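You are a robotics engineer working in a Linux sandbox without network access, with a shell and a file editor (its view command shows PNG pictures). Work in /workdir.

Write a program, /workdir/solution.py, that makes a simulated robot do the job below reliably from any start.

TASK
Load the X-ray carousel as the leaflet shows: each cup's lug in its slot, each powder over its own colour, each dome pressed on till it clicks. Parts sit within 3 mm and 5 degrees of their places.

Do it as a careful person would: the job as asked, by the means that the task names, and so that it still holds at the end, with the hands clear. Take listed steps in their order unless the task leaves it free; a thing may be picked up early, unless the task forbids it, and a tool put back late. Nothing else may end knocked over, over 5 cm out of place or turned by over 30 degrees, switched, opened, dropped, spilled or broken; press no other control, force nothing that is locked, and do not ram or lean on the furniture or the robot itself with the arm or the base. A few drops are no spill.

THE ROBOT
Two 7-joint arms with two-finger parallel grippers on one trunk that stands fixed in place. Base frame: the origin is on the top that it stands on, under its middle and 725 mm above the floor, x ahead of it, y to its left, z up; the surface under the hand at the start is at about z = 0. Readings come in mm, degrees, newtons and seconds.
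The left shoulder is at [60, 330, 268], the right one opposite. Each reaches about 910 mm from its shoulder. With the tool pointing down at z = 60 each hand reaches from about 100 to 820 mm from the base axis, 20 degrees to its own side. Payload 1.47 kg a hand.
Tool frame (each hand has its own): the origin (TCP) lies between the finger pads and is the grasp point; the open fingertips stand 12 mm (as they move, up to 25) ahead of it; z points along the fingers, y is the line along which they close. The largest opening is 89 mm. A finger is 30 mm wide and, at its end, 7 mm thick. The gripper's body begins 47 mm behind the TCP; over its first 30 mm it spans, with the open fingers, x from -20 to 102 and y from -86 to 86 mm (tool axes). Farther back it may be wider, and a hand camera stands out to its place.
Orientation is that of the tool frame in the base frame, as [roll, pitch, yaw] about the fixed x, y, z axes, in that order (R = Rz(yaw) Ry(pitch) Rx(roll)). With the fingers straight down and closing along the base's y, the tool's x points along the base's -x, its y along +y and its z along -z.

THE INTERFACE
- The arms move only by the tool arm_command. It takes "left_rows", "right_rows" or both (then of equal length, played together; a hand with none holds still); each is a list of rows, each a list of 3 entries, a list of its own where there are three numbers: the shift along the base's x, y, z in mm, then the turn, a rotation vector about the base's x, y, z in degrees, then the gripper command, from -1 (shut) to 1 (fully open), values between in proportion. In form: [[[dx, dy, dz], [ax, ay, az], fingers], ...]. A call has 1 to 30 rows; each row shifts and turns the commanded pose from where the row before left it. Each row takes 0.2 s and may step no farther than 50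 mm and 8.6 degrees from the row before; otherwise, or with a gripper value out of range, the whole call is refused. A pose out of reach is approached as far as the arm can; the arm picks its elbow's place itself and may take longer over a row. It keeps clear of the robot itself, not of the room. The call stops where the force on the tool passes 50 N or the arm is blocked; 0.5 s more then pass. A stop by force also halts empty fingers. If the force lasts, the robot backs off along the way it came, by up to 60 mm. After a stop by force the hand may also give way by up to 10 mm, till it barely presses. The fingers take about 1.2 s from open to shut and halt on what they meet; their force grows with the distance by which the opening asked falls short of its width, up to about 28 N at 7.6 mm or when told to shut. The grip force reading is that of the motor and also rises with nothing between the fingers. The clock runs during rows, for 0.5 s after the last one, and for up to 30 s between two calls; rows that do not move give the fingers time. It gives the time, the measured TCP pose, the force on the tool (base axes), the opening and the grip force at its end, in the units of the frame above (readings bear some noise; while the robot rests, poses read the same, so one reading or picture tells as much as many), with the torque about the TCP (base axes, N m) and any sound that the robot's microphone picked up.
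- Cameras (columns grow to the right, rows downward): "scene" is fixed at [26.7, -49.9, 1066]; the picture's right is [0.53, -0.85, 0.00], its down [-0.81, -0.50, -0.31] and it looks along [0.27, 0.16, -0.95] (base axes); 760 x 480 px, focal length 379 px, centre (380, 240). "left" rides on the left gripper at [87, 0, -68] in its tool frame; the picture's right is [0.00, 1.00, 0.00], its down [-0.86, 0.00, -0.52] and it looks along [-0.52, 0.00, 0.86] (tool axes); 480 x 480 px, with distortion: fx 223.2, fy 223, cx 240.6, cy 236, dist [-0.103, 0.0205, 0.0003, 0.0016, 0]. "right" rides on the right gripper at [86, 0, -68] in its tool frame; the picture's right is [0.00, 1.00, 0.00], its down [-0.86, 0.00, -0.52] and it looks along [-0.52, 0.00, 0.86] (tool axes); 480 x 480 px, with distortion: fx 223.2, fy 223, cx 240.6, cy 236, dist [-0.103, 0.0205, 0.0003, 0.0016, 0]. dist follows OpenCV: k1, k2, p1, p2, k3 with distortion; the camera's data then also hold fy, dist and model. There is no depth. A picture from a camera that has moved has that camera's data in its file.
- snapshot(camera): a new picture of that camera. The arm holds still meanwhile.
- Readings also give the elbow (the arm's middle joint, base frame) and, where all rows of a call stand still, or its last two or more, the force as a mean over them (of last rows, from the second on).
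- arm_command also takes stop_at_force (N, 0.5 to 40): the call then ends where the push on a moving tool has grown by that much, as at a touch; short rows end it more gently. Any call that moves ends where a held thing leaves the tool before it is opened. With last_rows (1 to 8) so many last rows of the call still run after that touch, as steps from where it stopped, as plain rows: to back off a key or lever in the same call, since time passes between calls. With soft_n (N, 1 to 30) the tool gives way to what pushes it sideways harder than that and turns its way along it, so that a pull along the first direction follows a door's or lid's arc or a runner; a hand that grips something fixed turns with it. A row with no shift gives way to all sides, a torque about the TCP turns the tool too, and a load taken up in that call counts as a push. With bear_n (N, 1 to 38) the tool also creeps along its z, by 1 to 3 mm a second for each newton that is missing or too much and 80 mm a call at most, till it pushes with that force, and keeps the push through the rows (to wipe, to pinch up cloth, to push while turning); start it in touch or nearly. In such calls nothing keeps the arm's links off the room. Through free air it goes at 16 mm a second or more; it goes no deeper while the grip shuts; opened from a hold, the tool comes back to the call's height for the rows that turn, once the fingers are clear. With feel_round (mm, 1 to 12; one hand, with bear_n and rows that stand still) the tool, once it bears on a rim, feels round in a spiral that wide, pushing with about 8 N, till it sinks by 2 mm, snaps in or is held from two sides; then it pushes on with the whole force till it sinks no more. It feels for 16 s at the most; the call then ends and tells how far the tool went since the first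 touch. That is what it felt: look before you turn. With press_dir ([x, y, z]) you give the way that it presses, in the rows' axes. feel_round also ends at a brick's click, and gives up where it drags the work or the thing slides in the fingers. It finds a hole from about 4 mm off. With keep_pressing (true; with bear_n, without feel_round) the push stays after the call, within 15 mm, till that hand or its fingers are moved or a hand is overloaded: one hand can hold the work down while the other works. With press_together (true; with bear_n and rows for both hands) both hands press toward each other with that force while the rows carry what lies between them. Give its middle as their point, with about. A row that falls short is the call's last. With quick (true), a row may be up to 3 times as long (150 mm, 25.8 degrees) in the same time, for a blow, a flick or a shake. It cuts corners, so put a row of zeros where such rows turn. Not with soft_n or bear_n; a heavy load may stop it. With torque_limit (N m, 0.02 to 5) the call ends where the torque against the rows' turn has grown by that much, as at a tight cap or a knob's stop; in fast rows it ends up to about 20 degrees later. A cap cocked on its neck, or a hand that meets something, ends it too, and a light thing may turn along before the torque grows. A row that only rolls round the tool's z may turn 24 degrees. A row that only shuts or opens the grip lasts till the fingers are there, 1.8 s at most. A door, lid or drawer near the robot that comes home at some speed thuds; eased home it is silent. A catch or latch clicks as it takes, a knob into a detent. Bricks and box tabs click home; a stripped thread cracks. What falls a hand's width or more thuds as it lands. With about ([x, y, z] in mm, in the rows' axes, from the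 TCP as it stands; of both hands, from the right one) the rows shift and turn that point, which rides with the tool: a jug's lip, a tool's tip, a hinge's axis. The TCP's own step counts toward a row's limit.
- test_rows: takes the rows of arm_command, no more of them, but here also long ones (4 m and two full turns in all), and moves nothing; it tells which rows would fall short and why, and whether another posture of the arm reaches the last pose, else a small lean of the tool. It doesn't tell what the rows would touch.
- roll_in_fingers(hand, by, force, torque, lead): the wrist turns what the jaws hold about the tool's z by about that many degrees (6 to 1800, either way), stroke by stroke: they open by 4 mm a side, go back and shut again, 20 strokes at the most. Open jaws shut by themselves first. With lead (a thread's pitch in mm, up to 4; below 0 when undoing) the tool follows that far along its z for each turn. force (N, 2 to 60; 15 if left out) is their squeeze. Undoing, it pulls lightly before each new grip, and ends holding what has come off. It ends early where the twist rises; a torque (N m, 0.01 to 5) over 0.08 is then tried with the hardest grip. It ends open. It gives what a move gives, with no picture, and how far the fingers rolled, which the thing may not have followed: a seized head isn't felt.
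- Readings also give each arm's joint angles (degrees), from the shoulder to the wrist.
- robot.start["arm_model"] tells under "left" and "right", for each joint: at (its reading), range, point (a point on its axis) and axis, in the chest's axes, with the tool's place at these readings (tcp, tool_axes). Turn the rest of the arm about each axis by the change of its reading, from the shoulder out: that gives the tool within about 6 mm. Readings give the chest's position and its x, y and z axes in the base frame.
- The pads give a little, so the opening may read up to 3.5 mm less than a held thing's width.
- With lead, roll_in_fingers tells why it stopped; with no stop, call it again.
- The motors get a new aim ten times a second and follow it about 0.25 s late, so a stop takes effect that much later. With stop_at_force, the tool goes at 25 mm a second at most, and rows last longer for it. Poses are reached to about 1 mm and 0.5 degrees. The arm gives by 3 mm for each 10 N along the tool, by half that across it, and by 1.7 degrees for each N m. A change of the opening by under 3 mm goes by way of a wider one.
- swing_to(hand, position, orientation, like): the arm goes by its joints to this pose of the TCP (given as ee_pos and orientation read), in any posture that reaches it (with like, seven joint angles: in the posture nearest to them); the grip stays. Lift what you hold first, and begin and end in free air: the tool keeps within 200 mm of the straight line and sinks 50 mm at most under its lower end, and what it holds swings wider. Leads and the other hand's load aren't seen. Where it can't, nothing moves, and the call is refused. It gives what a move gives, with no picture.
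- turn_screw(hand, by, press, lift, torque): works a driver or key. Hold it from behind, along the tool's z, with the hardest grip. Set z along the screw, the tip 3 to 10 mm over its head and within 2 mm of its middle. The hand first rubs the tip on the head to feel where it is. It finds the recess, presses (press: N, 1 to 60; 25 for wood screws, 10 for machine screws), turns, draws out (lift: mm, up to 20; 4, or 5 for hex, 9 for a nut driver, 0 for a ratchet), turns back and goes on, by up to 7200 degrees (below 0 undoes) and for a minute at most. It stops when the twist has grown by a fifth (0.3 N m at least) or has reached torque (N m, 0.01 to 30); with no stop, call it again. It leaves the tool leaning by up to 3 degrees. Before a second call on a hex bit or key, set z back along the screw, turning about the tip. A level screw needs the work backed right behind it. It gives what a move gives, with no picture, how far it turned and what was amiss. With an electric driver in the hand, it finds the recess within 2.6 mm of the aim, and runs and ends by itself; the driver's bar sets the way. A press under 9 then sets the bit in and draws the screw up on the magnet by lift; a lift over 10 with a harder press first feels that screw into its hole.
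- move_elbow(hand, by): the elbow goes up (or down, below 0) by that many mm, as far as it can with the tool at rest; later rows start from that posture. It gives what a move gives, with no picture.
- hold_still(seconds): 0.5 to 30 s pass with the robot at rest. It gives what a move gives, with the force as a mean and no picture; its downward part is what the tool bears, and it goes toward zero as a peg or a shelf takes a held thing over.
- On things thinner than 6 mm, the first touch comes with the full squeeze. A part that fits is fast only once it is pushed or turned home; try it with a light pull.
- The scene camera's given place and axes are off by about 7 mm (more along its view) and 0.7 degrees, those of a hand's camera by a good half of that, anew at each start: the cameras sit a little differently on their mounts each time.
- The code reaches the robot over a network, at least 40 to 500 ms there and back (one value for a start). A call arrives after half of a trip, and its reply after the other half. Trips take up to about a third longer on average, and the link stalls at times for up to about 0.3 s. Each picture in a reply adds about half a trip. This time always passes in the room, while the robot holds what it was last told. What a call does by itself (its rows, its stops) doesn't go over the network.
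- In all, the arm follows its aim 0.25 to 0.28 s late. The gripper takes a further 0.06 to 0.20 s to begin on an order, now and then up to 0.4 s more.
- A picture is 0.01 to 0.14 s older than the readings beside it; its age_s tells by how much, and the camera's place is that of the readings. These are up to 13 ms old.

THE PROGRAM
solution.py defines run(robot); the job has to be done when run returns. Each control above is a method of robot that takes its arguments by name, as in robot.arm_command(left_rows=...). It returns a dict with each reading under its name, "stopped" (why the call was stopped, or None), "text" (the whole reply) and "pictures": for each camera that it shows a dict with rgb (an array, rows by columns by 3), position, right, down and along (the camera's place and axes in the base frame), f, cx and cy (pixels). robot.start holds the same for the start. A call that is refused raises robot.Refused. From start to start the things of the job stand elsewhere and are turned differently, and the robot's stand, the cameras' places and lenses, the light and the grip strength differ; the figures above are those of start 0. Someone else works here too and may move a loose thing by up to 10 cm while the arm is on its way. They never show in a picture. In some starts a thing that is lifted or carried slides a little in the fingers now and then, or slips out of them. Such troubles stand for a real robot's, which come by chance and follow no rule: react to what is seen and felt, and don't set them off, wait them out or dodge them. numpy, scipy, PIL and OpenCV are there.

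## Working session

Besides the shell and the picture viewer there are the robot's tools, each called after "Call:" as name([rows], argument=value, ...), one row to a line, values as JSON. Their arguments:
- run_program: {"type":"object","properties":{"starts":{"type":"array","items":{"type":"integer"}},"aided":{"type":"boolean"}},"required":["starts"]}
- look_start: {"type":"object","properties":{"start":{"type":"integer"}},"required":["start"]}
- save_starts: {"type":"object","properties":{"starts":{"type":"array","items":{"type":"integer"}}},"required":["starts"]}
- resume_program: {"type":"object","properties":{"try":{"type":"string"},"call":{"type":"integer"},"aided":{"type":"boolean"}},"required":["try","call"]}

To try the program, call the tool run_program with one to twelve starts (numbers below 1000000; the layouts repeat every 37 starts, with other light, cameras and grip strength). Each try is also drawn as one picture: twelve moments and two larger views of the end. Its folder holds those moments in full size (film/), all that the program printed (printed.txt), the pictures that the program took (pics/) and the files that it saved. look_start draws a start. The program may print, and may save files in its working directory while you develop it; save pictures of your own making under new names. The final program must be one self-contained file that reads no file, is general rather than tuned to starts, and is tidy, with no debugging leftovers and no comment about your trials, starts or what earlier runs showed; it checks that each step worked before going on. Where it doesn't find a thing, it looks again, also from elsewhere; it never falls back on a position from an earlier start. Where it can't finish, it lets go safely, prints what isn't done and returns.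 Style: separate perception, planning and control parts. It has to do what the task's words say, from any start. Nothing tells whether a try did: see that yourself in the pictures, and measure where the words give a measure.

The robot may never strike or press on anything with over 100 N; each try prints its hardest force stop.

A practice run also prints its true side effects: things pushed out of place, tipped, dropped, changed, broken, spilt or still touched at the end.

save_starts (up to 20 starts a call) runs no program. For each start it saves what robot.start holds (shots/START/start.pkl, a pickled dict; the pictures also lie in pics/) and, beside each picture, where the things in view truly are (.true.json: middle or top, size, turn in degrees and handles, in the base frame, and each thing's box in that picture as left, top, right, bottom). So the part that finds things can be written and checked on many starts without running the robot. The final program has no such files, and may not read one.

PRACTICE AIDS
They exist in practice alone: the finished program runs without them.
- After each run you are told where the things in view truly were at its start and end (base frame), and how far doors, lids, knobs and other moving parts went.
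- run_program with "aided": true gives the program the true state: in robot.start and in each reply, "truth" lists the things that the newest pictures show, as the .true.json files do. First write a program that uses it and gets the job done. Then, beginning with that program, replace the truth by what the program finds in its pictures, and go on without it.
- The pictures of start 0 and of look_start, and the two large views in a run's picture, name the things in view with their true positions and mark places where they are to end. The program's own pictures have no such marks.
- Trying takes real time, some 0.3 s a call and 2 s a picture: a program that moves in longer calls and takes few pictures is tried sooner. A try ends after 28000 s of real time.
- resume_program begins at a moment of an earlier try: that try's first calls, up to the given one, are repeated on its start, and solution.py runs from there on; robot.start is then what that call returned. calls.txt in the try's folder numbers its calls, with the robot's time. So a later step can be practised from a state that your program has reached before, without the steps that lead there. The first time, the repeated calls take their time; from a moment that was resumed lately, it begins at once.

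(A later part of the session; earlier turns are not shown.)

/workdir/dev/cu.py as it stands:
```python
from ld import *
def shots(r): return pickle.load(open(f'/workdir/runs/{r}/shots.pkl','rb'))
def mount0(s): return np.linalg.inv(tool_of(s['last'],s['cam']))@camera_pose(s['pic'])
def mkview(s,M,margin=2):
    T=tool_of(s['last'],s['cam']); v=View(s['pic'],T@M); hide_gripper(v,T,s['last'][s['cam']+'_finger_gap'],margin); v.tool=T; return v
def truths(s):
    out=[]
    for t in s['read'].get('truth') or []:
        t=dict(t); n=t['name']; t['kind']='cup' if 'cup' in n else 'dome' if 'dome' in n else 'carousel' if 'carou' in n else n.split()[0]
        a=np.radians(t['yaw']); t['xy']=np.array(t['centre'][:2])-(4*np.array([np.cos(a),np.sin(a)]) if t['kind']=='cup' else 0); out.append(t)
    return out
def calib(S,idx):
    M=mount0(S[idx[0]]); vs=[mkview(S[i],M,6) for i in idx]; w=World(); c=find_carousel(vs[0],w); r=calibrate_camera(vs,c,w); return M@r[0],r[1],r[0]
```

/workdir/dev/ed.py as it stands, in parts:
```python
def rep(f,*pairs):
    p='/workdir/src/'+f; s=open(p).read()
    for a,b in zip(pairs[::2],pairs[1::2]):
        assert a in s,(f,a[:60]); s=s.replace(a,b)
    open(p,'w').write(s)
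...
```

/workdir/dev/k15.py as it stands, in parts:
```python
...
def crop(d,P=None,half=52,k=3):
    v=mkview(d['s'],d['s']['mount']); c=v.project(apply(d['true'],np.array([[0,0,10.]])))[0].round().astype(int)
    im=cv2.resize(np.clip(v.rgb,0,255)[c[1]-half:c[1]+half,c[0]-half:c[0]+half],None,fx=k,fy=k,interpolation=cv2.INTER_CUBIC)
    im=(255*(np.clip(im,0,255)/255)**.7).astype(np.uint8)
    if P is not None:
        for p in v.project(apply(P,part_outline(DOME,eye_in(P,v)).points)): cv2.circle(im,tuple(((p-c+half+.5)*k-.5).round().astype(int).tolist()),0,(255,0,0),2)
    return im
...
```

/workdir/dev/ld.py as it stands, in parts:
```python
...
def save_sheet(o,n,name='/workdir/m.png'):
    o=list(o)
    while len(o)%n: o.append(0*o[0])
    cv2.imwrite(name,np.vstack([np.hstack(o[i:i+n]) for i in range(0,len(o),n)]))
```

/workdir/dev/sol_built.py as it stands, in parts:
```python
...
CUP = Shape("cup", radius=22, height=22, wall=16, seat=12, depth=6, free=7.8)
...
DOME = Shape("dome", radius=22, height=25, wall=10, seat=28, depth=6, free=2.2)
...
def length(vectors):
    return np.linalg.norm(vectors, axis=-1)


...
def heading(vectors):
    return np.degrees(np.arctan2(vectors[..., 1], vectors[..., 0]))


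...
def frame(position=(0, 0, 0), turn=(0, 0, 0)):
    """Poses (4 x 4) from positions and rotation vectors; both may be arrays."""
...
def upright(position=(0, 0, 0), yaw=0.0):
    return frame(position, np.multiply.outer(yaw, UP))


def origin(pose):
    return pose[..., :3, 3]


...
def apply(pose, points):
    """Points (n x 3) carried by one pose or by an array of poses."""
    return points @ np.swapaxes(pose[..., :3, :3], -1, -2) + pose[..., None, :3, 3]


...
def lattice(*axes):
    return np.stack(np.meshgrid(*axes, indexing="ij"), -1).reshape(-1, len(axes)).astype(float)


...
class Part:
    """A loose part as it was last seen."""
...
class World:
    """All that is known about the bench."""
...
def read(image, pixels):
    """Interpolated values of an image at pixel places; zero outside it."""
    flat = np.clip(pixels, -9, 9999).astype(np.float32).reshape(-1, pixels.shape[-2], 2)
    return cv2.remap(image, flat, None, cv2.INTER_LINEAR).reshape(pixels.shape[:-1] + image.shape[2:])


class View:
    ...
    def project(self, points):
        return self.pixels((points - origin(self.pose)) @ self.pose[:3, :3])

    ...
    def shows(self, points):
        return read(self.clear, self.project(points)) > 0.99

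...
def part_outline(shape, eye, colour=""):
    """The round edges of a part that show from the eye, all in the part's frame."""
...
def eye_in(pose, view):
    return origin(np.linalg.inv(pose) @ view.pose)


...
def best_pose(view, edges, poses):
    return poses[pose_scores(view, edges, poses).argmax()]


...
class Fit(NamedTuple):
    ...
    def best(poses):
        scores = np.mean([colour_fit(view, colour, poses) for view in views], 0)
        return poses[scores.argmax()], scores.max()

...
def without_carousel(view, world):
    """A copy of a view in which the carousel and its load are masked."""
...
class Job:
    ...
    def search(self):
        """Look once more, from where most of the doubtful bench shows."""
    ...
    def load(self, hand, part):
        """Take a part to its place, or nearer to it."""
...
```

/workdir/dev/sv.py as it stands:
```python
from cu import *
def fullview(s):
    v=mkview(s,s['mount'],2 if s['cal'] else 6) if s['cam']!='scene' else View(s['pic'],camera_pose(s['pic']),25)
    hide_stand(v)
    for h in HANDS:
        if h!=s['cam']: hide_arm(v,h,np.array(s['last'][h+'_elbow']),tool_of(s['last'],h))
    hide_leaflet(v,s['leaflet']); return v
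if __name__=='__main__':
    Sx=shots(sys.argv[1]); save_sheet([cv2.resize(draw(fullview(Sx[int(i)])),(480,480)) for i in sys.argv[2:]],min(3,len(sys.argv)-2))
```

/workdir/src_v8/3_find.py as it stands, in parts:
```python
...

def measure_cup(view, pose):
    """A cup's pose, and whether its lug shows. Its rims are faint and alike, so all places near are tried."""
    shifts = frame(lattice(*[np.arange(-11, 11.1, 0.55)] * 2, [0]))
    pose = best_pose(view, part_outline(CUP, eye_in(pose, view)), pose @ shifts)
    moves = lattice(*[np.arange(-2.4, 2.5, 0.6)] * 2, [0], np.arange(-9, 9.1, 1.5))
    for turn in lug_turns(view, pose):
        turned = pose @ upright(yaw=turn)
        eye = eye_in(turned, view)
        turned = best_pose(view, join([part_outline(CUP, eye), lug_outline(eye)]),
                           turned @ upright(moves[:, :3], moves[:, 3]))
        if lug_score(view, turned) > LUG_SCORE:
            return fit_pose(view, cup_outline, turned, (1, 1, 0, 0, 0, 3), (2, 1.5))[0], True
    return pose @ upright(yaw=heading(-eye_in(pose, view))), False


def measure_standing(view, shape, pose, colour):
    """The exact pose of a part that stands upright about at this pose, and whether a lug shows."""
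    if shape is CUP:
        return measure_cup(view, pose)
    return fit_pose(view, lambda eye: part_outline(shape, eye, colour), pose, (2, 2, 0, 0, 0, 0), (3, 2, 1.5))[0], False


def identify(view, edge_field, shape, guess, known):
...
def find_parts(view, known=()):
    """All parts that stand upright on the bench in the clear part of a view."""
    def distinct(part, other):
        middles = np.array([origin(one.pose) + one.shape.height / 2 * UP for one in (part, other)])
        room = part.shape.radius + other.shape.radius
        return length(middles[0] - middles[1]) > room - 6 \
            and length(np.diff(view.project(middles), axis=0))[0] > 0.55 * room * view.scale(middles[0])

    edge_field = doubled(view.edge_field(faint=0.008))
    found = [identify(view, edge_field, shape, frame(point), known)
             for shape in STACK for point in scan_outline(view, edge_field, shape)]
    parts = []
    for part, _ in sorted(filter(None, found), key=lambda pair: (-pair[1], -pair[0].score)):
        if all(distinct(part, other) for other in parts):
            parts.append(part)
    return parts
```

```bash
cd /workdir/dev; cat > dm1.py <<'E'
from sv import *
import re
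out=[]
for f in sorted(glob.glob('/workdir/runs/0[3-9]*/log.txt')):
    r=f.split('/')[-2]; L=open(f).read().split('\n'); Sx=None; last=None
    for l in L:
        m=re.search(r'snap (\d+) (left|right)',l)
        if m: last=int(m[1])
        m=re.search(r'reach_for ->.*TRUE sample dome err \[(.*?)\]',l)
        if m:
            Sx=Sx or shots(r); s=Sx[last]; e=np.array(m[1].split(),float)
            if 'reach_for' not in s['tag']: continue
            p=np.array(re.search(r'cost \d+ \[(.*?)\]',l)[1].split(),float)
            s['name']=f'{r} {last}'; s['true']=p-e; s['err']=e; out.append(s)
pickle.dump(out,open('hoverdomes.pkl','wb')); print(len(out))
o=[]
for s in out:
    if length(s['err'][:2])>2.5:
        v=fullview(s); P=upright(s['true']); Q=upright(s['true']+s['err']); e=eye_in(P,v)
        print(s['name'],s['err']@upright(yaw=heading(e))[:3,:3],length(e[:2]).round(),e[2].round())
        c=v.project(s['true'][None]+[0,0,10])[0]
        o+=[crop(v,c,42,300,(),s['name']),crop(v,c,42,300,[(apply(P,part_outline(DOME,e).points),(0,255,0)),(apply(Q,part_outline(DOME,e).points),(0,0,255))])]
save_sheet(o[:24],6)
E
python3 dm1.py
```

```text
280
030_start312 78 [4.17 2.34 0.  ] 151.0 147.0
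032_start299 43 [-5.23 -0.27  0.  ] 90.0 181.0
032_start299 55 [3.85 1.45 0.  ] 136.0 150.0
032_start316 47 [-4.91  0.93  0.  ] 87.0 166.0
032_start317 42 [-7.5  -0.33  0.  ] 86.0 172.0
042_start384 52 [-3.94  3.99  0.  ] 92.0 174.0
042_start385 37 [-0.94 -5.65  0.  ] 92.0 177.0
042_start385 49 [ 2.77 -0.2   0.  ] 113.0 166.0
042_start393 51 [ 4.3  -0.15  0.  ] 85.0 172.0
042_start393 53 [-3.99  3.72  0.  ] 81.0 171.0
043_start404 52 [-4.56 -4.04  0.  ] 85.0 169.0
043_start408 58 [ 3.12 -3.66  0.  ] 86.0 177.0
043_start410 42 [-3.17 -4.61  0.  ] 91.0 170.0
044_start418 43 [-4.78 -0.51  0.  ] 68.0 172.0
044_start423 48 [2.56 2.54 0.  ] 91.0 175.0
044_start424 43 [-3.86  3.92  0.  ] 80.0 169.0
044_start424 55 [5.37 0.38 0.  ] 134.0 139.0
044_start425 46 [3.57 1.61 0.  ] 85.0 171.0
044_start427 40 [-6.04 -0.39  0.  ] 87.0 168.0
044_start427 57 [2.51 2.97 0.  ] 102.0 160.0
```

View /workdir/m.png

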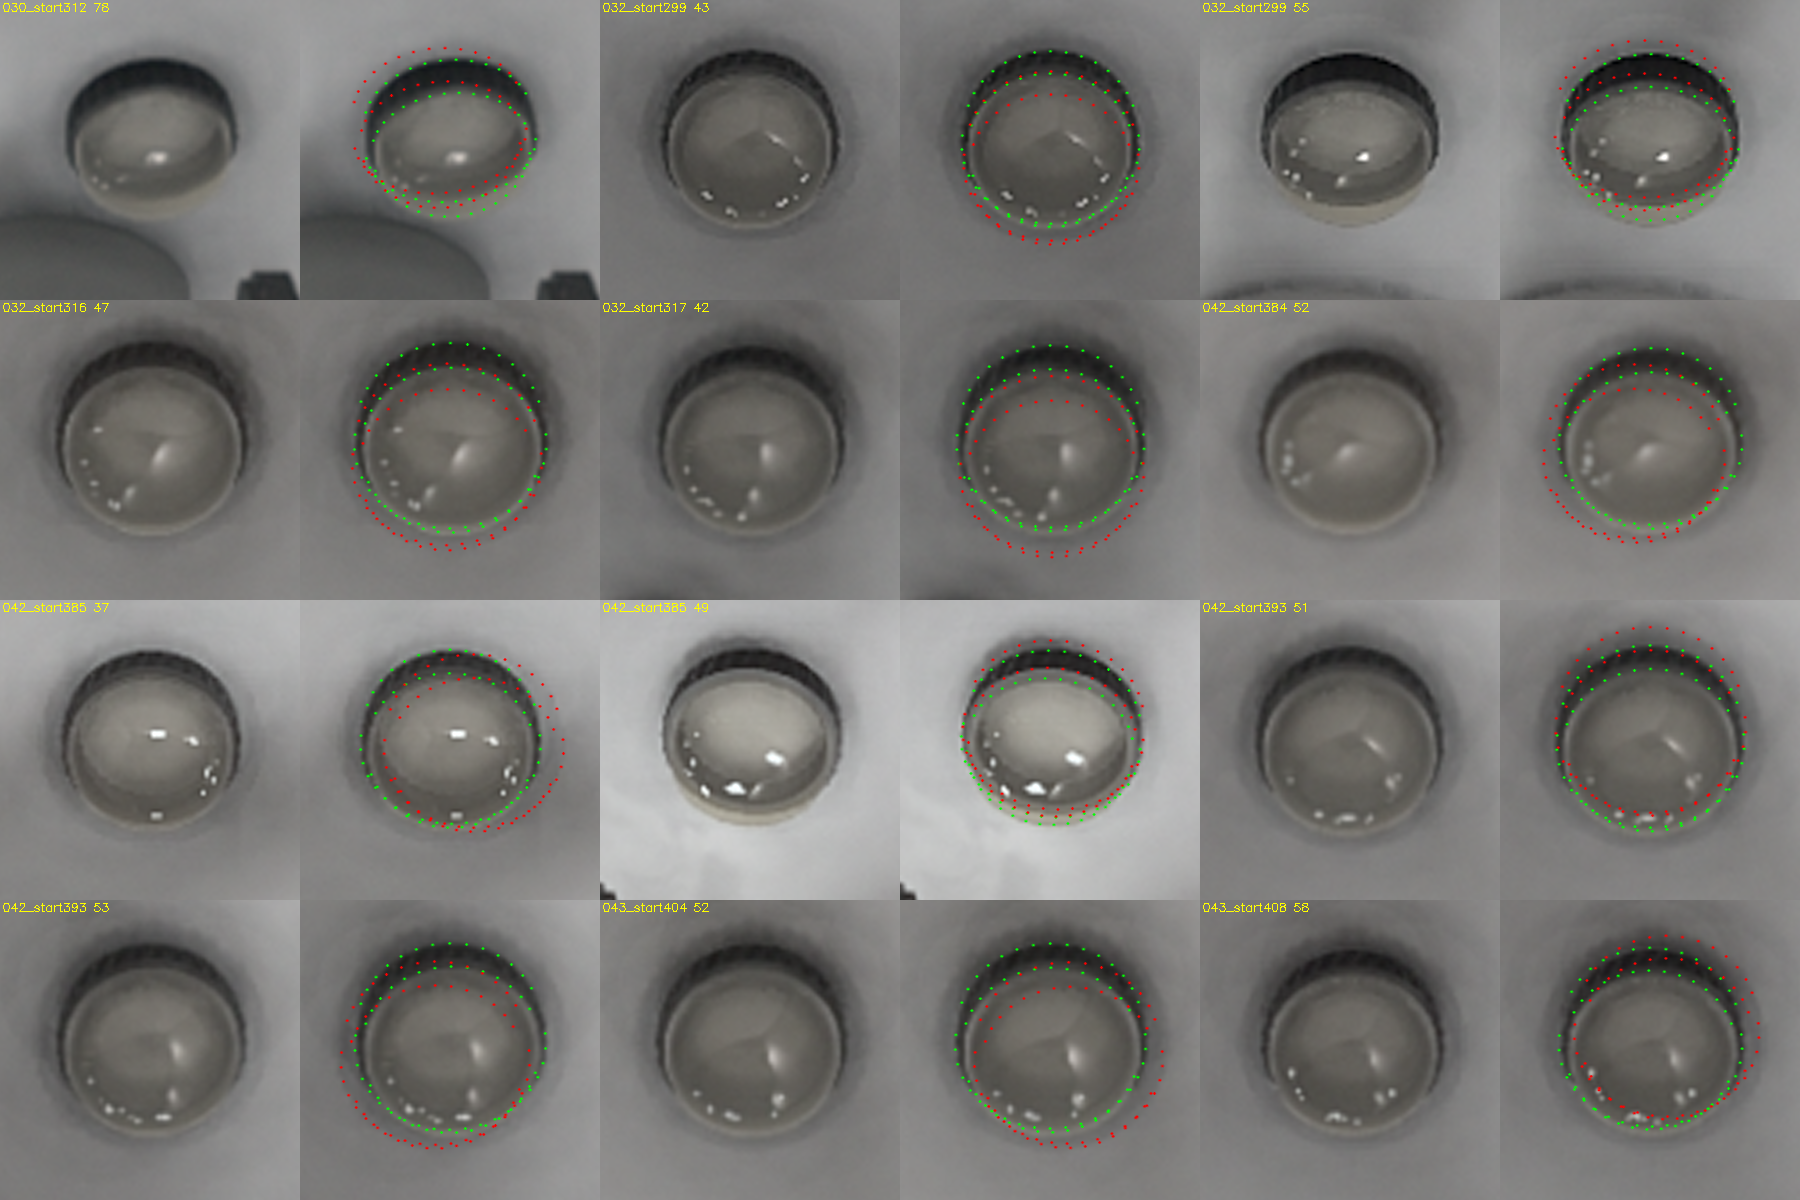

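```bash
cd /workdir/dev; cat > dm2.py <<'E'
from sv import *
D=pickle.load(open('hoverdomes.pkl','rb')); E=[]; t0=time.time()
for k,s in enumerate(D):
    if length(s['err'][:2])<1.6 and k%3: continue
    v=fullview(s); ps=find_parts(v,[Part(DOME,upright(s['true']),'')])
    p=min(ps,key=lambda p:length(origin(p.pose)-s['true']),default=None)
    e=99 if p is None or p.shape is not DOME else length((origin(p.pose)-s['true'])[:2]); E.append(e)
    if e>1.8: print(s['name'],round(e,1),p and round(p.score,2),end='; ')
print('\n',len(E),np.percentile(E,[50,90,99]),(time.time()-t0)/len(E))
E
python3 dm2.py
cat > x.py <<'E'
from ed import *
rep('3_find.py',
'''    """A cup's pose, and whether its lug shows. Its rims are faint and alike, so all places near are tried."""
    shifts = frame(lattice(*[np.arange(-11, 11.1, 0.55)] * 2, [0]))
    pose = best_pose(view, part_outline(CUP, eye_in(pose, view)), pose @ shifts)
''','''    """A cup's pose, and whether its lug shows."""
    pose = best_place(view, CUP, pose, 11, 0.55)
''',
'''def measure_cup(view, pose):''','''def best_place(view, shape, pose, reach, step):
    """Where near this pose a colourless part fits best. Its rims are alike, so all places are tried."""
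    shifts = frame(lattice(*[np.arange(-reach, reach + 0.1, step)] * 2, [0]))
    return best_pose(view, part_outline(shape, eye_in(pose, view)), pose @ shifts)


def measure_cup(view, pose):''',
'''        return measure_cup(view, pose)
''','''        return measure_cup(view, pose)
    if shape is DOME:
        pose = best_place(view, DOME, pose, 8, 0.8)
''')
E
python3 x.py; python3 dm2.py
```

```text
030_start312 78 4.8 0.67; 032_start298 42 2.3 0.74; 032_start299 43 5.2 0.67; 032_start299 55 4.1 0.72; 032_start316 47 4.9 0.67; 032_start317 42 7.5 0.69; 042_start384 52 5.6 0.69; 042_start385 37 5.7 0.6; 042_start385 49 2.8 0.86; 042_start393 51 4.3 0.59; 042_start393 53 5.5 0.66; 043_start404 52 6.1 0.7; 043_start408 58 4.8 0.55; 043_start410 42 5.6 0.68; 044_start418 43 4.8 0.74; 044_start423 48 3.6 0.71; 044_start424 43 5.5 0.66; 044_start424 55 5.4 0.53; 044_start425 46 3.9 0.69; 044_start427 40 6.0 0.71; 044_start427 57 3.9 0.62; 
 104 [0.6  4.91 6.11] 0.9480278812921964

 104 [0.47 0.81 1.09] 1.0088846110380614
```

```bash
cd /workdir/dev; cat > dm3.py <<'E'
from sv import *
from collections import Counter
import random
part=int(sys.argv[1]); random.seed(part); C=Counter(); bp=S.best_place
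def old(view,shape,pose,r,s): return pose if shape is DOME else bp(view,shape,pose,r,s)
t0=time.time()
for f in sorted(glob.glob('/workdir/runs/04[2-4]*/shots.pkl'))[part::2]:
    r=f.split('/')[-2]; Sx=shots(r)
    idx=[i for i,s in enumerate(Sx) if not s['held'] and s['read'].get('truth') and s['leaflet'] is not None and min(s['loaded'].values())==0]
    for i in random.sample(idx,min(9,len(idx))):
        s=Sx[i]; w=World(); w.carousel=s['carousel']; w.loaded=s['loaded']; v=without_carousel(fullview(s),w); T=truths(s); res={}
        for name,fn in (('old',old),('new',bp)):
            S.best_place=fn; res[name]=[]
            for p in find_parts(v):
                t=min(T,key=lambda t:length(t['xy']-origin(p.pose)[:2])); d=length(t['xy']-origin(p.pose)[:2])
                k=(p.colour and 'powder' or p.shape.name, 'none' if d>30 else t['kind'] if t['kind'] in('cup','dome') else 'powder'); C[k,name]+=1; res[name].append(k)
        a,b=Counter(res['old']),Counter(res['new'])
        if a!=b: print(r,i,s['cam'],s['tag'][-2:],'-',list(a-b),'+',list(b-a))
    if time.time()-t0>500: break
print(sorted(C.items()))
E
(OMP_NUM_THREADS=1 python3 dm3.py 0 > a.txt 2>&1 & sleep 2; OMP_NUM_THREADS=1 python3 dm3.py 1 > b.txt 2>&1; wait); cat a.txt b.txt | cut -c1-700
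```

```text
043_start404 13 left ['reach_for', 'look'] - [('dome', 'dome')] + []
044_start419 11 right ['calibrate', 'inspect'] - [('dome', 'none')] + [('dome', 'dome')]
044_start423 1 left ['calibrate', 'inspect'] - [('cup', 'cup')] + [('dome', 'cup')]
[((('cup', 'cup'), 'new'), 103), ((('cup', 'cup'), 'old'), 104), ((('cup', 'none'), 'new'), 4), ((('cup', 'none'), 'old'), 4), ((('dome', 'cup'), 'new'), 3), ((('dome', 'cup'), 'old'), 2), ((('dome', 'dome'), 'new'), 93), ((('dome', 'dome'), 'old'), 93), ((('dome', 'none'), 'new'), 1), ((('dome', 'none'), 'old'), 2), ((('powder', 'none'), 'new'), 4), ((('powder', 'none'), 'old'), 4), ((('powder', 'powder'), 'new'), 129), ((('powder', 'powder'), 'old'), 129)]
043_start412 22 left ['load', 'pick'] - [('dome', 'none')] + []
043_start414 1 left ['calibrate', 'inspect'] - [('cup', 'cup')] + [('dome', 'cup')]
043_start414 7 right ['calibrate', 'inspect'] - [('cup', 'cup')] + [('dome', 'cup')]
044_start418 14 left ['seat', 'leave'] - [] + [('dome', 'dome')]
044_start420 0 left ['calibrate', 'inspect'] - [] + [('dome', 'dome')]
[((('cup', 'cup'), 'new'), 86), ((('cup', 'cup'), 'old'), 88), ((('cup', 'none'), 'new'), 8), ((('cup', 'none'), 'old'), 8), ((('dome', 'cup'), 'new'), 2), ((('dome', 'dome'), 'new'), 99), ((('dome', 'dome'), 'old'), 97), ((('dome', 'none'), 'old'), 1), ((('powder', 'none'), 'new'), 3), ((('powder', 'none'), 'old'), 3), ((('powder', 'powder'), 'new'), 135), ((('powder', 'powder'), 'old'), 135)]
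```

```bash
cd /workdir/dev; cat > x.py <<'E'
from ed import *
rep('3_find.py',
'''    if shape is DOME:
        pose = best_place(view, DOME, pose, 8, 0.8)
''','',
'''def best_place(view, shape, pose, reach, step):''','''def best_place(view, shape, pose):''',
'''np.arange(-reach, reach + 0.1, step)] * 2, [0]))
    return best_pose(view, part_outline(shape''','''np.arange(-11, 11.1, 0.55)] * 2, [0]))
    return best_pose(view, part_outline(shape''',
'best_place(view, CUP, pose, 11, 0.55)','best_place(view, CUP, pose)',
'''            parts.append(part)
    return parts
''','''            parts.append(part)
    for dome in [part for part in parts if part.shape is DOME]:
        dome.pose, _ = measure_standing(view, DOME, best_place(view, DOME, dome.pose), "")
    return parts
''')
E
python3 x.py; python3 dm2.py; cat > dm4.py <<'E'
from sv import *
import random
random.seed(1); bp=S.best_place; E=[]; t0=time.time()
def spy(view,shape,pose):
    if shape is DOME: olds.append(pose)
    return bp(view,shape,pose)
S.best_place=spy
for f in sorted(glob.glob('/workdir/runs/04[2-4]*/shots.pkl')):
    r=f.split('/')[-2]; Sx=shots(r)
    idx=[i for i,s in enumerate(Sx) if not s['held'] and s['read'].get('truth') and s['cal'] and min(s['loaded'].values())<2]
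    for i in random.sample(idx,min(5,len(idx))):
        s=Sx[i]; w=World(); w.carousel=s['carousel']; w.loaded=s['loaded']; v=without_carousel(fullview(s),w); T=[t for t in truths(s) if t['kind']=='dome']; olds=[]
        for p,o in zip([p for p in find_parts(v) if p.shape is DOME],olds):
            if T:
                e=[min(length(t['xy']-origin(P)[:2]) for t in T) for P in (o,p.pose)]
                if min(e)<25: E.append((*e,p.error))
E=np.array(E); print(len(E),np.percentile(E,[50,90,97,100],axis=0)); print(E[E[:,1]>E[:,0]+1])
E
python3 dm4.py; cd ..; dev/mk.sh
```

```text
 104 [0.48 0.81 1.07] 0.9371405771145453
125 [[ 1.23  1.11  2.45]
 [11.19  3.58 11.75]
 [19.17  5.63 18.48]
 [24.73 14.96 27.96]]
[[ 2.82  4.72 10.95]
 [ 2.4   3.43 15.79]]
2270 solution.py
long lines: []
```

Call:
run_program(starts=[429,430,431,432,433,434,435,436,437,438,439,440], aided=true)

```text
start 429: the program ran to its end; ended at 435 s after 251 calls; force stops 0; side effects: none; picture: runs/045_start429/film.png
truly, at the start (base frame, mm): sample carousel middle [331.0, 197.0, 19.0], turned -58.0 degrees; sample cup middle [413.0, 464.0, 11.0], turned 109.0 degrees; blue powder sample middle [107.0, 139.0, 7.0], turned 140.0 degrees; sample cup middle [554.0, 348.0, 11.0], turned -122.0 degrees; red powder sample middle [315.0, -220.0, 7.0], turned 89.0 degrees; sample cup middle [494.0, 294.0, 11.0], turned -122.0 degrees; green powder sample middle [269.0, -163.0, 7.0], turned 34.0 degrees; sample cup middle [523.0, 546.0, 11.0], turned -176.0 degrees; yellow powder sample middle [352.0, 5.0, 7.0], turned -53.0 degrees; sample dome middle [820.0, 464.0, 12.0], turned 173.0 degrees; sample dome middle [660.0, 415.0, 12.0], turned 74.0 degrees; sample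 dome middle [32.0, 93.0, 12.0], turned -78.0 degrees; sample dome middle [256.0, 9.0, 12.0], turned -127.0 degrees; leaflet middle [609.0, 65.0, 133.0], turned -135.0 degrees
truly, at the end (base frame, mm): sample carousel middle [331.0, 196.0, 19.0], turned -58.0 degrees; sample cup middle [344.0, 252.0, 23.0], turned 78.0 degrees; blue powder sample middle [342.0, 248.0, 36.0], turned 147.0 degrees; sample cup middle [387.0, 184.0, 23.0], turned -12.0 degrees; red powder sample middle [383.0, 185.0, 36.0], turned 117.0 degrees; sample cup middle [319.0, 141.0, 23.0], turned -102.0 degrees; green powder sample middle [320.0, 145.0, 36.0], turned 52.0 degrees; sample cup middle [275.0, 209.0, 23.0], turned 168.0 degrees; yellow powder sample middle [278.0, 208.0, 36.0], turned -56.0 degrees; sample dome middle [343.0, 248.0, 40.0], turned -170.0 degrees; sample dome middle [383.0, 185.0, 40.0], turned 71.0 degrees; sample dome middle [278.0, 208.0, 40.0], turned -91.0 degrees; sample dome middle [319.0, 145.0, 40.0], turned -120.0 degrees; leaflet middle [609.0, 65.0, 133.0], turned -135.0 degrees
The carousel is loaded.

start 430: the program ran to its end; ended at 471 s after 281 calls; force stops 0; side effects: none; picture: runs/045_start430/film.png
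truly, at the start (base frame, mm): sample carousel middle [225.0, -147.0, 19.0], turned -99.0 degrees; sample cup middle [117.0, 31.0, 11.0], turned 168.0 degrees; blue powder sample middle [238.0, -10.0, 7.0], turned 144.0 degrees; sample cup middle [396.0, -116.0, 11.0], turned -33.0 degrees; red powder sample middle [213.0, -412.0, 7.0], turned -112.0 degrees; sample cup middle [171.0, 135.0, 11.0], turned -153.0 degrees; green powder sample middle [317.0, -404.0, 7.0], turned 76.0 degrees; sample cup middle [211.0, 276.0, 11.0], turned 37.0 degrees; yellow powder sample middle [362.0, 32.0, 7.0], turned -168.0 degrees; sample dome middle [280.0, 399.0, 12.0], turned -102.0 degrees; sample dome middle [321.0, 230.0, 12.0], turned 52.0 degrees; sample dome middle [477.0, -493.0, 12.0], turned -137.0 degrees; sample dome middle [330.0, -308.0, 12.0], turned -171.0 degrees; leaflet middle [627.0, -65.0, 133.0], turned -99.0 degrees
truly, at the end (base frame, mm): sample carousel middle [225.0, -147.0, 19.0], turned -99.0 degrees; sample cup middle [180.0, -182.0, 23.0], turned -145.0 degrees; blue powder sample middle [268.0, -116.0, 36.0], turned 150.0 degrees; sample cup middle [272.0, -114.0, 23.0], turned 36.0 degrees; red powder sample middle [257.0, -189.0, 36.0], turned -105.0 degrees; sample cup middle [259.0, -193.0, 23.0], turned -54.0 degrees; green powder sample middle [183.0, -180.0, 36.0], turned 102.0 degrees; sample cup middle [192.0, -101.0, 23.0], turned 127.0 degrees; yellow powder sample middle [194.0, -104.0, 36.0], turned -162.0 degrees; sample dome middle [183.0, -179.0, 40.0], turned -167.0 degrees; sample dome middle [256.0, -190.0, 40.0], turned 40.0 degrees; sample dome middle [194.0, -104.0, 40.0], turned -131.0 degrees; sample dome middle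 [269.0, -116.0, 40.0], turned -175.0 degrees
The carousel is loaded.

start 431: the program ran to its end; ended at 446 s after 289 calls; force stops 0; side effects: none; picture: runs/045_start431/film.png
truly, at the start (base frame, mm): sample carousel middle [269.0, 257.0, 19.0], turned -90.0 degrees; sample cup middle [53.0, 450.0, 11.0], turned 1.0 degrees; blue powder sample middle [332.0, 120.0, 7.0], turned -8.0 degrees; sample cup middle [110.0, 626.0, 11.0], turned 89.0 degrees; red powder sample middle [259.0, 43.0, 7.0], turned 89.0 degrees; sample cup middle [349.0, 421.0, 11.0], turned -23.0 degrees; green powder sample middle [298.0, -44.0, 7.0], turned -21.0 degrees; sample cup middle [291.0, 502.0, 11.0], turned 155.0 degrees; yellow powder sample middle [364.0, -66.0, 7.0], turned -139.0 degrees; sample dome middle [211.0, 401.0, 12.0], turned 96.0 degrees; sample dome middle [413.0, 573.0, 12.0], turned -159.0 degrees; sample dome middle [441.0, -135.0, 12.0], turned -174.0 degrees; sample dome middle [239.0, -156.0, 12.0], turned -56.0 degrees; leaflet middle [550.0, 227.0, 133.0], turned -84.0 degrees
truly, at the end (base frame, mm): sample carousel middle [269.0, 258.0, 19.0], turned -90.0 degrees; sample cup middle [229.0, 217.0, 23.0], turned -134.0 degrees; blue powder sample middle [306.0, 295.0, 36.0], turned -3.0 degrees; sample cup middle [309.0, 298.0, 23.0], turned 45.0 degrees; red powder sample middle [307.0, 219.0, 36.0], turned 94.0 degrees; sample cup middle [309.0, 217.0, 23.0], turned -44.0 degrees; green powder sample middle [232.0, 220.0, 36.0], turned -16.0 degrees; sample cup middle [229.0, 297.0, 23.0], turned 135.0 degrees; yellow powder sample middle [232.0, 295.0, 36.0], turned -135.0 degrees; sample dome middle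 [232.0, 295.0, 40.0], turned 82.0 degrees; sample dome middle [307.0, 295.0, 40.0], turned -164.0 degrees; sample dome middle [307.0, 220.0, 40.0], turned -179.0 degrees; sample dome middle [232.0, 220.0, 40.0], turned -72.0 degrees
Setback: a cup is not where it was seen.
The carousel is loaded.

start 432: the program ran to its end; ended at 462 s after 246 calls; force stops 0; side effects: none; picture: runs/045_start432/film.png
truly, at the start (base frame, mm): sample carousel middle [315.0, 200.0, 19.0], turned -90.0 degrees; sample cup middle [336.0, 619.0, 11.0], turned 104.0 degrees; blue powder sample middle [442.0, 278.0, 7.0], turned -82.0 degrees; sample cup middle [346.0, 372.0, 11.0], turned -47.0 degrees; red powder sample middle [463.0, 165.0, 7.0], turned -123.0 degrees; sample cup middle [462.0, 621.0, 11.0], turned -61.0 degrees; green powder sample middle [400.0, 71.0, 7.0], turned 65.0 degrees; sample cup middle [93.0, 485.0, 11.0], turned -172.0 degrees; yellow powder sample middle [277.0, 73.0, 7.0], turned -170.0 degrees; sample dome middle [455.0, 451.0, 12.0], turned -96.0 degrees; sample dome middle [153.0, 412.0, 12.0], turned 82.0 degrees; sample dome middle [168.0, 20.0, 12.0], turned 126.0 degrees; sample dome middle [136.0, 240.0, 12.0], turned -49.0 degrees; leaflet middle [626.0, 126.0, 133.0], turned -97.0 degrees
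truly, at the end (base frame, mm): sample carousel middle [315.0, 200.0, 19.0], turned -90.0 degrees; sample cup middle [355.0, 240.0, 23.0], turned 45.0 degrees; blue powder sample middle [353.0, 238.0, 36.0], turned -87.0 degrees; sample cup middle [355.0, 160.0, 23.0], turned -44.0 degrees; red powder sample middle [352.0, 163.0, 36.0], turned -128.0 degrees; sample cup middle [275.0, 160.0, 23.0], turned -136.0 degrees; green powder sample middle [277.0, 163.0, 36.0], turned 60.0 degrees; sample cup middle [275.0, 240.0, 23.0], turned 135.0 degrees; yellow powder sample middle [277.0, 237.0, 36.0], turned -174.0 degrees; sample dome middle [353.0, 237.0, 40.0], turned -100.0 degrees; sample dome middle [277.0, 237.0, 40.0], turned 67.0 degrees; sample dome middle [278.0, 163.0, 40.0], turned 130.0 degrees; sample dome middle [352.0, 163.0, 40.0], turned -45.0 degrees
Setback: a dome is not where it was seen.
The carousel is loaded.

start 433: the program ran to its end; ended at 511 s after 314 calls; force stops 0; side effects: none; picture: runs/045_start433/film.png
truly, at the start (base frame, mm): sample carousel middle [239.0, -269.0, 19.0], turned 101.0 degrees; sample cup middle [227.0, -77.0, 11.0], turned -74.0 degrees; blue powder sample middle [191.0, -506.0, 7.0], turned 156.0 degrees; sample cup middle [470.0, 96.0, 11.0], turned 87.0 degrees; red powder sample middle [59.0, -712.0, 7.0], turned 68.0 degrees; sample cup middle [101.0, 167.0, 11.0], turned 155.0 degrees; green powder sample middle [346.0, -487.0, 7.0], turned 70.0 degrees; yellow powder sample middle [74.0, -582.0, 7.0], turned 147.0 degrees; sample dome middle [156.0, -40.0, 12.0], turned 79.0 degrees; sample dome middle [298.0, -76.0, 12.0], turned -8.0 degrees; sample dome middle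 [255.0, -565.0, 12.0], turned -157.0 degrees; sample dome middle [275.0, -444.0, 12.0], turned -10.0 degrees; box of nitrile gloves middle [600.0, 180.0, 33.0], turned -86.0 degrees; leaflet middle [485.0, -295.0, 133.0], turned -89.0 degrees
truly, at the end (base frame, mm): sample carousel middle [239.0, -270.0, 19.0], turned 101.0 degrees; sample cup middle [286.0, -301.0, 23.0], turned -33.0 degrees; blue powder sample middle [209.0, -314.0, 36.0], turned 152.0 degrees; sample cup middle [271.0, -223.0, 23.0], turned 56.0 degrees; red powder sample middle [194.0, -240.0, 36.0], turned 155.0 degrees; sample cup middle [191.0, -238.0, 23.0], turned 147.0 degrees; green powder sample middle [269.0, -226.0, 36.0], turned 65.0 degrees; sample cup middle [207.0, -317.0, 23.0], turned -124.0 degrees; yellow powder sample middle [283.0, -299.0, 36.0], turned 152.0 degrees; sample dome middle [194.0, -240.0, 40.0], turned 85.0 degrees; sample dome middle [268.0, -226.0, 40.0], turned 9.0 degrees; sample dome middle [209.0, -314.0, 40.0], turned -161.0 degrees; sample dome middle [282.0, -299.0, 40.0], turned -14.0 degrees; box of nitrile gloves middle [600.0, 180.0, 33.0], turned -86.0 degrees
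Setback: a cup is not where it was seen.
Setback: stopped in row 16 (right hand): the held thing left the tool.
The carousel is loaded.

start 434: the program ran to its end; ended at 442 s after 252 calls; force stops 0; side effects: none; picture: runs/045_start434/film.png
truly, at the start (base frame, mm): sample carousel middle [275.0, -341.0, 19.0], turned 60.0 degrees; sample cup middle [403.0, -86.0, 11.0], turned 58.0 degrees; blue powder sample middle [349.0, -502.0, 7.0], turned -161.0 degrees; sample cup middle [221.0, 128.0, 11.0], turned 49.0 degrees; red powder sample middle [76.0, -623.0, 7.0], turned -111.0 degrees; sample cup middle [268.0, -53.0, 11.0], turned -82.0 degrees; green powder sample middle [247.0, -149.0, 7.0], turned -163.0 degrees; sample cup middle [188.0, 44.0, 11.0], turned 7.0 degrees; sample dome middle [452.0, 82.0, 12.0], turned 179.0 degrees; sample dome middle [274.0, 218.0, 12.0], turned 179.0 degrees; sample dome middle [334.0, -711.0, 12.0], turned -128.0 degrees; sample dome middle [326.0, -578.0, 12.0], turned -68.0 degrees; leaflet middle [555.0, -331.0, 133.0], turned -92.0 degrees; box of nitrile gloves middle [650.0, 230.0, 33.0], turned -86.0 degrees
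truly, at the end (base frame, mm): sample carousel middle [275.0, -341.0, 19.0], turned 59.0 degrees; sample cup middle [329.0, -327.0, 23.0], turned 14.0 degrees; blue powder sample middle [223.0, -354.0, 36.0], turned -137.0 degrees; sample cup middle [219.0, -355.0, 23.0], turned -166.0 degrees; red powder sample middle [262.0, -290.0, 36.0], turned -87.0 degrees; sample cup middle [289.0, -396.0, 23.0], turned -77.0 degrees; green powder sample middle [326.0, -327.0, 36.0], turned -149.0 degrees; sample cup middle [261.0, -286.0, 23.0], turned 105.0 degrees; yellow powder sample middle [287.0, -392.0, 36.0], turned 31.0 degrees; sample dome middle [262.0, -290.0, 40.0], turned 84.0 degrees; sample dome middle [223.0, -354.0, 40.0], turned -148.0 degrees; sample dome middle [326.0, -328.0, 40.0], turned -124.0 degrees; sample dome middle [288.0, -392.0, 40.0], turned -84.0 degrees; box of nitrile gloves middle [650.0, 230.0, 33.0], turned -86.0 degrees
The carousel is loaded.

start 435: the program ran to its end; ended at 570 s after 297 calls; force stops 0; side effects: none; picture: runs/045_start435/film.png
truly, at the start (base frame, mm): sample carousel middle [258.0, -57.0, 19.0], turned -164.0 degrees; sample cup middle [201.0, 195.0, 11.0], turned 36.0 degrees; blue powder sample middle [403.0, -268.0, 7.0], turned -39.0 degrees; sample cup middle [467.0, 43.0, 11.0], turned 169.0 degrees; red powder sample middle [301.0, -240.0, 7.0], turned -169.0 degrees; sample cup middle [232.0, 436.0, 11.0], turned 93.0 degrees; green powder sample middle [400.0, -371.0, 7.0], turned -120.0 degrees; sample cup middle [419.0, 388.0, 11.0], turned 161.0 degrees; yellow powder sample middle [270.0, 103.0, 7.0], turned 0.0 degrees; sample dome middle [314.0, 476.0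, 12.0], turned 14.0 degrees; sample dome middle [422.0, 118.0, 12.0], turned 36.0 degrees; sample dome middle [465.0, -170.0, 12.0], turned 7.0 degrees; sample dome middle [276.0, -390.0, 12.0], turned 30.0 degrees; leaflet middle [635.0, 4.0, 133.0], turned -94.0 degrees
truly, at the end (base frame, mm): sample carousel middle [253.0, -117.0, 19.0], turned -163.0 degrees; sample cup middle [280.0, -67.0, 23.0], turned 63.0 degrees; blue powder sample middle [300.0, -142.0, 36.0], turned -36.0 degrees; sample cup middle [203.0, -90.0, 23.0], turned 152.0 degrees; red powder sample middle [229.0, -164.0, 36.0], turned -156.0 degrees; sample cup middle [303.0, -144.0, 23.0], turned -28.0 degrees; green powder sample middle [206.0, -92.0, 36.0], turned -92.0 degrees; sample cup middle [227.0, -167.0, 23.0], turned -117.0 degrees; yellow powder sample middle [278.0, -70.0, 36.0], turned 2.0 degrees; sample dome middle [229.0, -164.0, 40.0], turned -33.0 degrees; sample dome middle [278.0, -70.0, 40.0], turned 39.0 degrees; sample dome middle [206.0, -92.0, 40.0], turned -30.0 degrees; sample dome middle [300.0, -142.0, 40.0], turned 23.0 degrees
Setback: the views of the carousel do not agree.
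Setback: a cup is not where it was seen.
The carousel is loaded.

start 436: the program ran to its end; ended at 406 s after 256 calls; force stops 0; side effects: none; picture: runs/045_start436/film.png
truly, at the start (base frame, mm): sample carousel middle [300.0, 170.0, 19.0], turned -2.0 degrees; sample cup middle [342.0, 439.0, 11.0], turned 82.0 degrees; blue powder sample middle [373.0, -139.0, 7.0], turned 34.0 degrees; sample cup middle [395.0, 515.0, 11.0], turned 146.0 degrees; red powder sample middle [307.0, -3.0, 7.0], turned 51.0 degrees; sample cup middle [225.0, 334.0, 11.0], turned -166.0 degrees; green powder sample middle [308.0, -236.0, 7.0], turned 40.0 degrees; sample cup middle [385.0, 348.0, 11.0], turned 115.0 degrees; yellow powder sample middle [127.0, 249.0, 7.0], turned 104.0 degrees; sample dome middle [233.0, 433.0, 12.0], turned -99.0 degrees; sample dome middle [226.0, 506.0, 12.0], turned 79.0 degrees; sample dome middle [243.0, -123.0, 12.0], turned -126.0 degrees; sample dome middle [439.0, -176.0, 12.0], turned 174.0 degrees; leaflet middle [564.0, 133.0, 133.0], turned -95.0 degrees
truly, at the end (base frame, mm): sample carousel middle [300.0, 170.0, 19.0], turned -2.0 degrees; sample cup middle [341.0, 209.0, 23.0], turned 42.0 degrees; blue powder sample middle [264.0, 210.0, 36.0], turned 37.0 degrees; sample cup middle [338.0, 129.0, 23.0], turned -47.0 degrees; red powder sample middle [339.0, 206.0, 36.0], turned 60.0 degrees; sample cup middle [258.0, 131.0, 23.0], turned -137.0 degrees; green powder sample middle [336.0, 131.0, 36.0], turned 42.0 degrees; sample cup middle [262.0, 212.0, 23.0], turned 133.0 degrees; yellow powder sample middle [261.0, 134.0, 36.0], turned 107.0 degrees; sample dome middle [339.0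, 206.0, 40.0], turned -98.0 degrees; sample dome middle [264.0, 209.0, 40.0], turned 82.0 degrees; sample dome middle [261.0, 134.0, 40.0], turned -109.0 degrees; sample dome middle [336.0, 132.0, 40.0], turned 166.0 degrees
Setback: stopped in row 5 (left hand): the held thing left the tool.
Setback: a cup is not where it was seen.
The carousel is loaded.

start 437: the program ran to its end; ended at 575 s after 305 calls; force stops 0; side effects: none; picture: runs/045_start437/film.png
truly, at the start (base frame, mm): sample carousel middle [243.0, 224.0, 19.0], turned 50.0 degrees; sample cup middle [491.0, 387.0, 11.0], turned -11.0 degrees; sample cup middle [387.0, 352.0, 11.0], turned 133.0 degrees; red powder sample middle [104.0, -62.0, 7.0], turned 79.0 degrees; sample cup middle [711.0, 271.0, 11.0], turned 21.0 degrees; green powder sample middle [155.0, -136.0, 7.0], turned -12.0 degrees; sample cup middle [287.0, 458.0, 11.0], turned 109.0 degrees; sample dome middle [513.0, 264.0, 12.0], turned -109.0 degrees; sample dome middle [447.0, 462.0, 12.0], turned 100.0 degrees; sample dome middle [198.0, -30.0, 12.0], turned -117.0 degrees; sample dome middle [292.0, 76.0, 12.0], turned -156.0 degrees; leaflet middle [520.0, 54.0, 133.0], turned -139.0 degrees
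truly, at the end (base frame, mm): sample carousel middle [243.0, 224.0, 19.0], turned 50.0 degrees; sample cup middle [248.0, 167.0, 23.0], turned -85.0 degrees; blue powder sample middle [190.0, 220.0, 36.0], turned -33.0 degrees; sample cup middle [237.0, 281.0, 23.0], turned 95.0 degrees; red powder sample middle [238.0, 277.0, 36.0], turned 114.0 degrees; sample cup middle [186.0, 220.0, 23.0], turned -175.0 degrees; green powder sample middle [295.0, 228.0, 36.0], turned 13.0 degrees; sample cup middle [299.0, 229.0, 23.0], turned 5.0 degrees; yellow powder sample middle [247.0, 171.0, 36.0], turned -19.0 degrees; sample dome middle [237.0, 277.0, 40.0], turned -124.0 degrees; sample dome middle [190.0, 220.0, 40.0], turned 84.0 degrees; sample dome middle [296.0, 228.0, 40.0], turned -92.0 degrees; sample dome middle [247.0, 171.0, 40.0], turned -152.0 degrees; leaflet middle [520.0, 54.0, 133.0], turned -139.0 degrees
Setback: stopped in row 5 (left hand): the held thing left the tool.
Setback: a cup is not where it was seen.
Setback: stopped in row 5 (left hand): the held thing left the tool.
The carousel is loaded.

start 438: the program ran to its end; ended at 439 s after 259 calls; force stops 0; side effects: none; picture: runs/045_start438/film.png
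truly, at the start (base frame, mm): sample carousel middle [360.0, -104.0, 19.0], turned 5.0 degrees; sample cup middle [105.0, -17.0, 11.0], turned 7.0 degrees; blue powder sample middle [373.0, -267.0, 7.0], turned 19.0 degrees; sample cup middle [196.0, -97.0, 11.0], turned 153.0 degrees; red powder sample middle [247.0, -404.0, 7.0], turned -129.0 degrees; sample cup middle [421.0, 158.0, 11.0], turned -171.0 degrees; green powder sample middle [199.0, -180.0, 7.0], turned 101.0 degrees; sample cup middle [341.0, 203.0, 11.0], turned -143.0 degrees; yellow powder sample middle [373.0, -350.0, 7.0], turned 16.0 degrees; sample dome middle [156.0, 146.0, 12.0], turned -58.0 degrees; sample dome middle [251.0, 264.0, 12.0], turned -40.0 degrees; sample dome middle [466.0, -475.0, 12.0], turned 80.0 degrees; sample dome middle [146.0, -240.0, 12.0], turned 166.0 degrees; leaflet middle [604.0, -183.0, 133.0], turned -83.0 degrees
truly, at the end (base frame, mm): sample carousel middle [360.0, -104.0, 19.0], turned 5.0 degrees; sample cup middle [396.0, -61.0, 23.0], turned 49.0 degrees; blue powder sample middle [319.0, -70.0, 36.0], turned 9.0 degrees; sample cup middle [404.0, -141.0, 23.0], turned -40.0 degrees; red powder sample middle [394.0, -63.0, 36.0], turned -129.0 degrees; sample cup middle [317.0, -68.0, 23.0], turned 141.0 degrees; green powder sample middle [401.0, -139.0, 36.0], turned 91.0 degrees; sample cup middle [324.0, -148.0, 23.0], turned -130.0 degrees; yellow powder sample middle [327.0, -145.0, 36.0], turned 6.0 degrees; sample dome middle [319.0, -71.0, 40.0], turned -69.0 degrees; sample dome middle [394.0, -63.0, 40.0], turned -20.0 degrees; sample dome middle [401.0, -138.0, 40.0], turned 70.0 degrees; sample dome middle [327.0, -145.0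, 40.0], turned 166.0 degrees; box of nitrile gloves middle [700.0, 380.0, 33.0], turned -86.0 degrees
The carousel is loaded.

start 439: the program ran to its end; ended at 422 s after 255 calls; force stops 0; side effects: none; picture: runs/045_start439/film.png
truly, at the start (base frame, mm): sample carousel middle [365.0, 186.0, 19.0], turned 138.0 degrees; sample cup middle [511.0, 323.0, 11.0], turned 80.0 degrees; blue powder sample middle [181.0, 125.0, 7.0], turned -107.0 degrees; sample cup middle [235.0, 335.0, 11.0], turned 180.0 degrees; red powder sample middle [275.0, -121.0, 7.0], turned 157.0 degrees; sample cup middle [660.0, 339.0, 11.0], turned 47.0 degrees; green powder sample middle [97.0, 229.0, 7.0], turned -171.0 degrees; sample cup middle [364.0, 456.0, 11.0], turned 76.0 degrees; yellow powder sample middle [131.0, -98.0, 7.0], turned -149.0 degrees; sample dome middle [521.0, 562.0, 12.0], turned 13.0 degrees; sample dome middle [333.0, 349.0, 12.0], turned 53.0 degrees; sample dome middle [155.0, 273.0, 12.0], turned 154.0 degrees; sample dome middle [136.0, 70.0, 12.0], turned 105.0 degrees; leaflet middle [516.0, -1.0, 133.0], turned -141.0 degrees
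truly, at the end (base frame, mm): sample carousel middle [365.0, 186.0, 19.0], turned 138.0 degrees; sample cup middle [422.0, 188.0, 23.0], turned 3.0 degrees; blue powder sample middle [369.0, 133.0, 36.0], turned -103.0 degrees; sample cup middle [309.0, 182.0, 23.0], turned -178.0 degrees; red powder sample middle [312.0, 182.0, 36.0], turned -169.0 degrees; sample cup middle [369.0, 129.0, 23.0], turned -86.0 degrees; green powder sample middle [362.0, 239.0, 36.0], turned -157.0 degrees; sample cup middle [362.0, 242.0, 23.0], turned 93.0 degrees; yellow powder sample middle [418.0, 189.0, 36.0], turned -136.0 degrees; sample dome middle [418.0, 188.0, 40.0], turned 5.0 degrees; sample dome middle [363.0, 238.0, 40.0], turned 55.0 degrees; sample dome middle [369.0, 132.0, 40.0], turned 96.0 degrees; sample dome middle [312.0, 182.0, 40.0], turned 99.0 degrees; leaflet middle [516.0, -1.0, 133.0], turned -141.0 degrees
Setback: the left hand did not get hold of the blue powder.
Setback: a dome is not where it was seen.
The carousel is loaded.

start 440: the program ran to its end; ended at 818 s after 599 calls; force stops 0; side effects: none; picture: runs/045_start440/film.png
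truly, at the start (base frame, mm): sample carousel middle [236.0, 125.0, 19.0], turned -96.0 degrees; sample cup middle [386.0, 291.0, 11.0], turned 155.0 degrees; blue powder sample middle [400.0, 201.0, 7.0], turned 120.0 degrees; sample cup middle [429.0, 498.0, 11.0], turned 4.0 degrees; red powder sample middle [383.0, 26.0, 7.0], turned -167.0 degrees; sample cup middle [313.0, 375.0, 11.0], turned -48.0 degrees; green powder sample middle [401.0, 107.0, 7.0], turned 70.0 degrees; sample cup middle [251.0, 550.0, 11.0], turned 82.0 degrees; yellow powder sample middle [242.0, -29.0, 7.0], turned -169.0 degrees; sample dome middle [243.0, 296.0, 12.0], turned -104.0 degrees; sample dome middle [204.0, 449.0, 12.0], turned -60.0 degrees; sample dome middle [414.0, -70.0, 12.0], turned -57.0 degrees; sample dome middle [362.0, -160.0, 12.0], turned -27.0 degrees; leaflet middle [606.0, 94.0, 133.0], turned -86.0 degrees; box of nitrile gloves middle [700.0, 630.0, 33.0], turned -86.0 degrees
truly, at the end (base frame, mm): sample carousel middle [177.0, 172.0, 19.0], turned -84.0 degrees; sample cup middle [213.0, 217.0, 23.0], turned 51.0 degrees; blue powder sample middle [400.0, 201.0, 7.0], turned 120.0 degrees; sample cup middle [141.0, 128.0, 23.0], turned -129.0 degrees; red powder sample middle [383.0, 26.0, 7.0], turned -167.0 degrees; sample cup middle [221.0, 136.0, 23.0], turned -38.0 degrees; green powder sample middle [401.0, 107.0, 7.0], turned 70.0 degrees; sample cup middle [276.0, 529.0, 11.0], turned 77.0 degrees; yellow powder sample middle [242.0, -29.0, 7.0], turned -169.0 degrees; sample dome middle [243.0, 296.0, 12.0], turned -104.0 degrees; sample dome middle [204.0, 449.0, 12.0], turned -60.0 degrees; sample dome middle [414.0, -70.0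, 12.0], turned -57.0 degrees; sample dome middle [362.0, -160.0, 12.0], turned -27.0 degrees
Setback: the views of the carousel do not agree.
Stopping: not every cup could be put in its place.
Not done: the powder at red, the dome at red, the powder at blue, the dome at blue, the cup at yellow, the powder at yellow, the dome at yellow, the powder at green, the dome at green.
```

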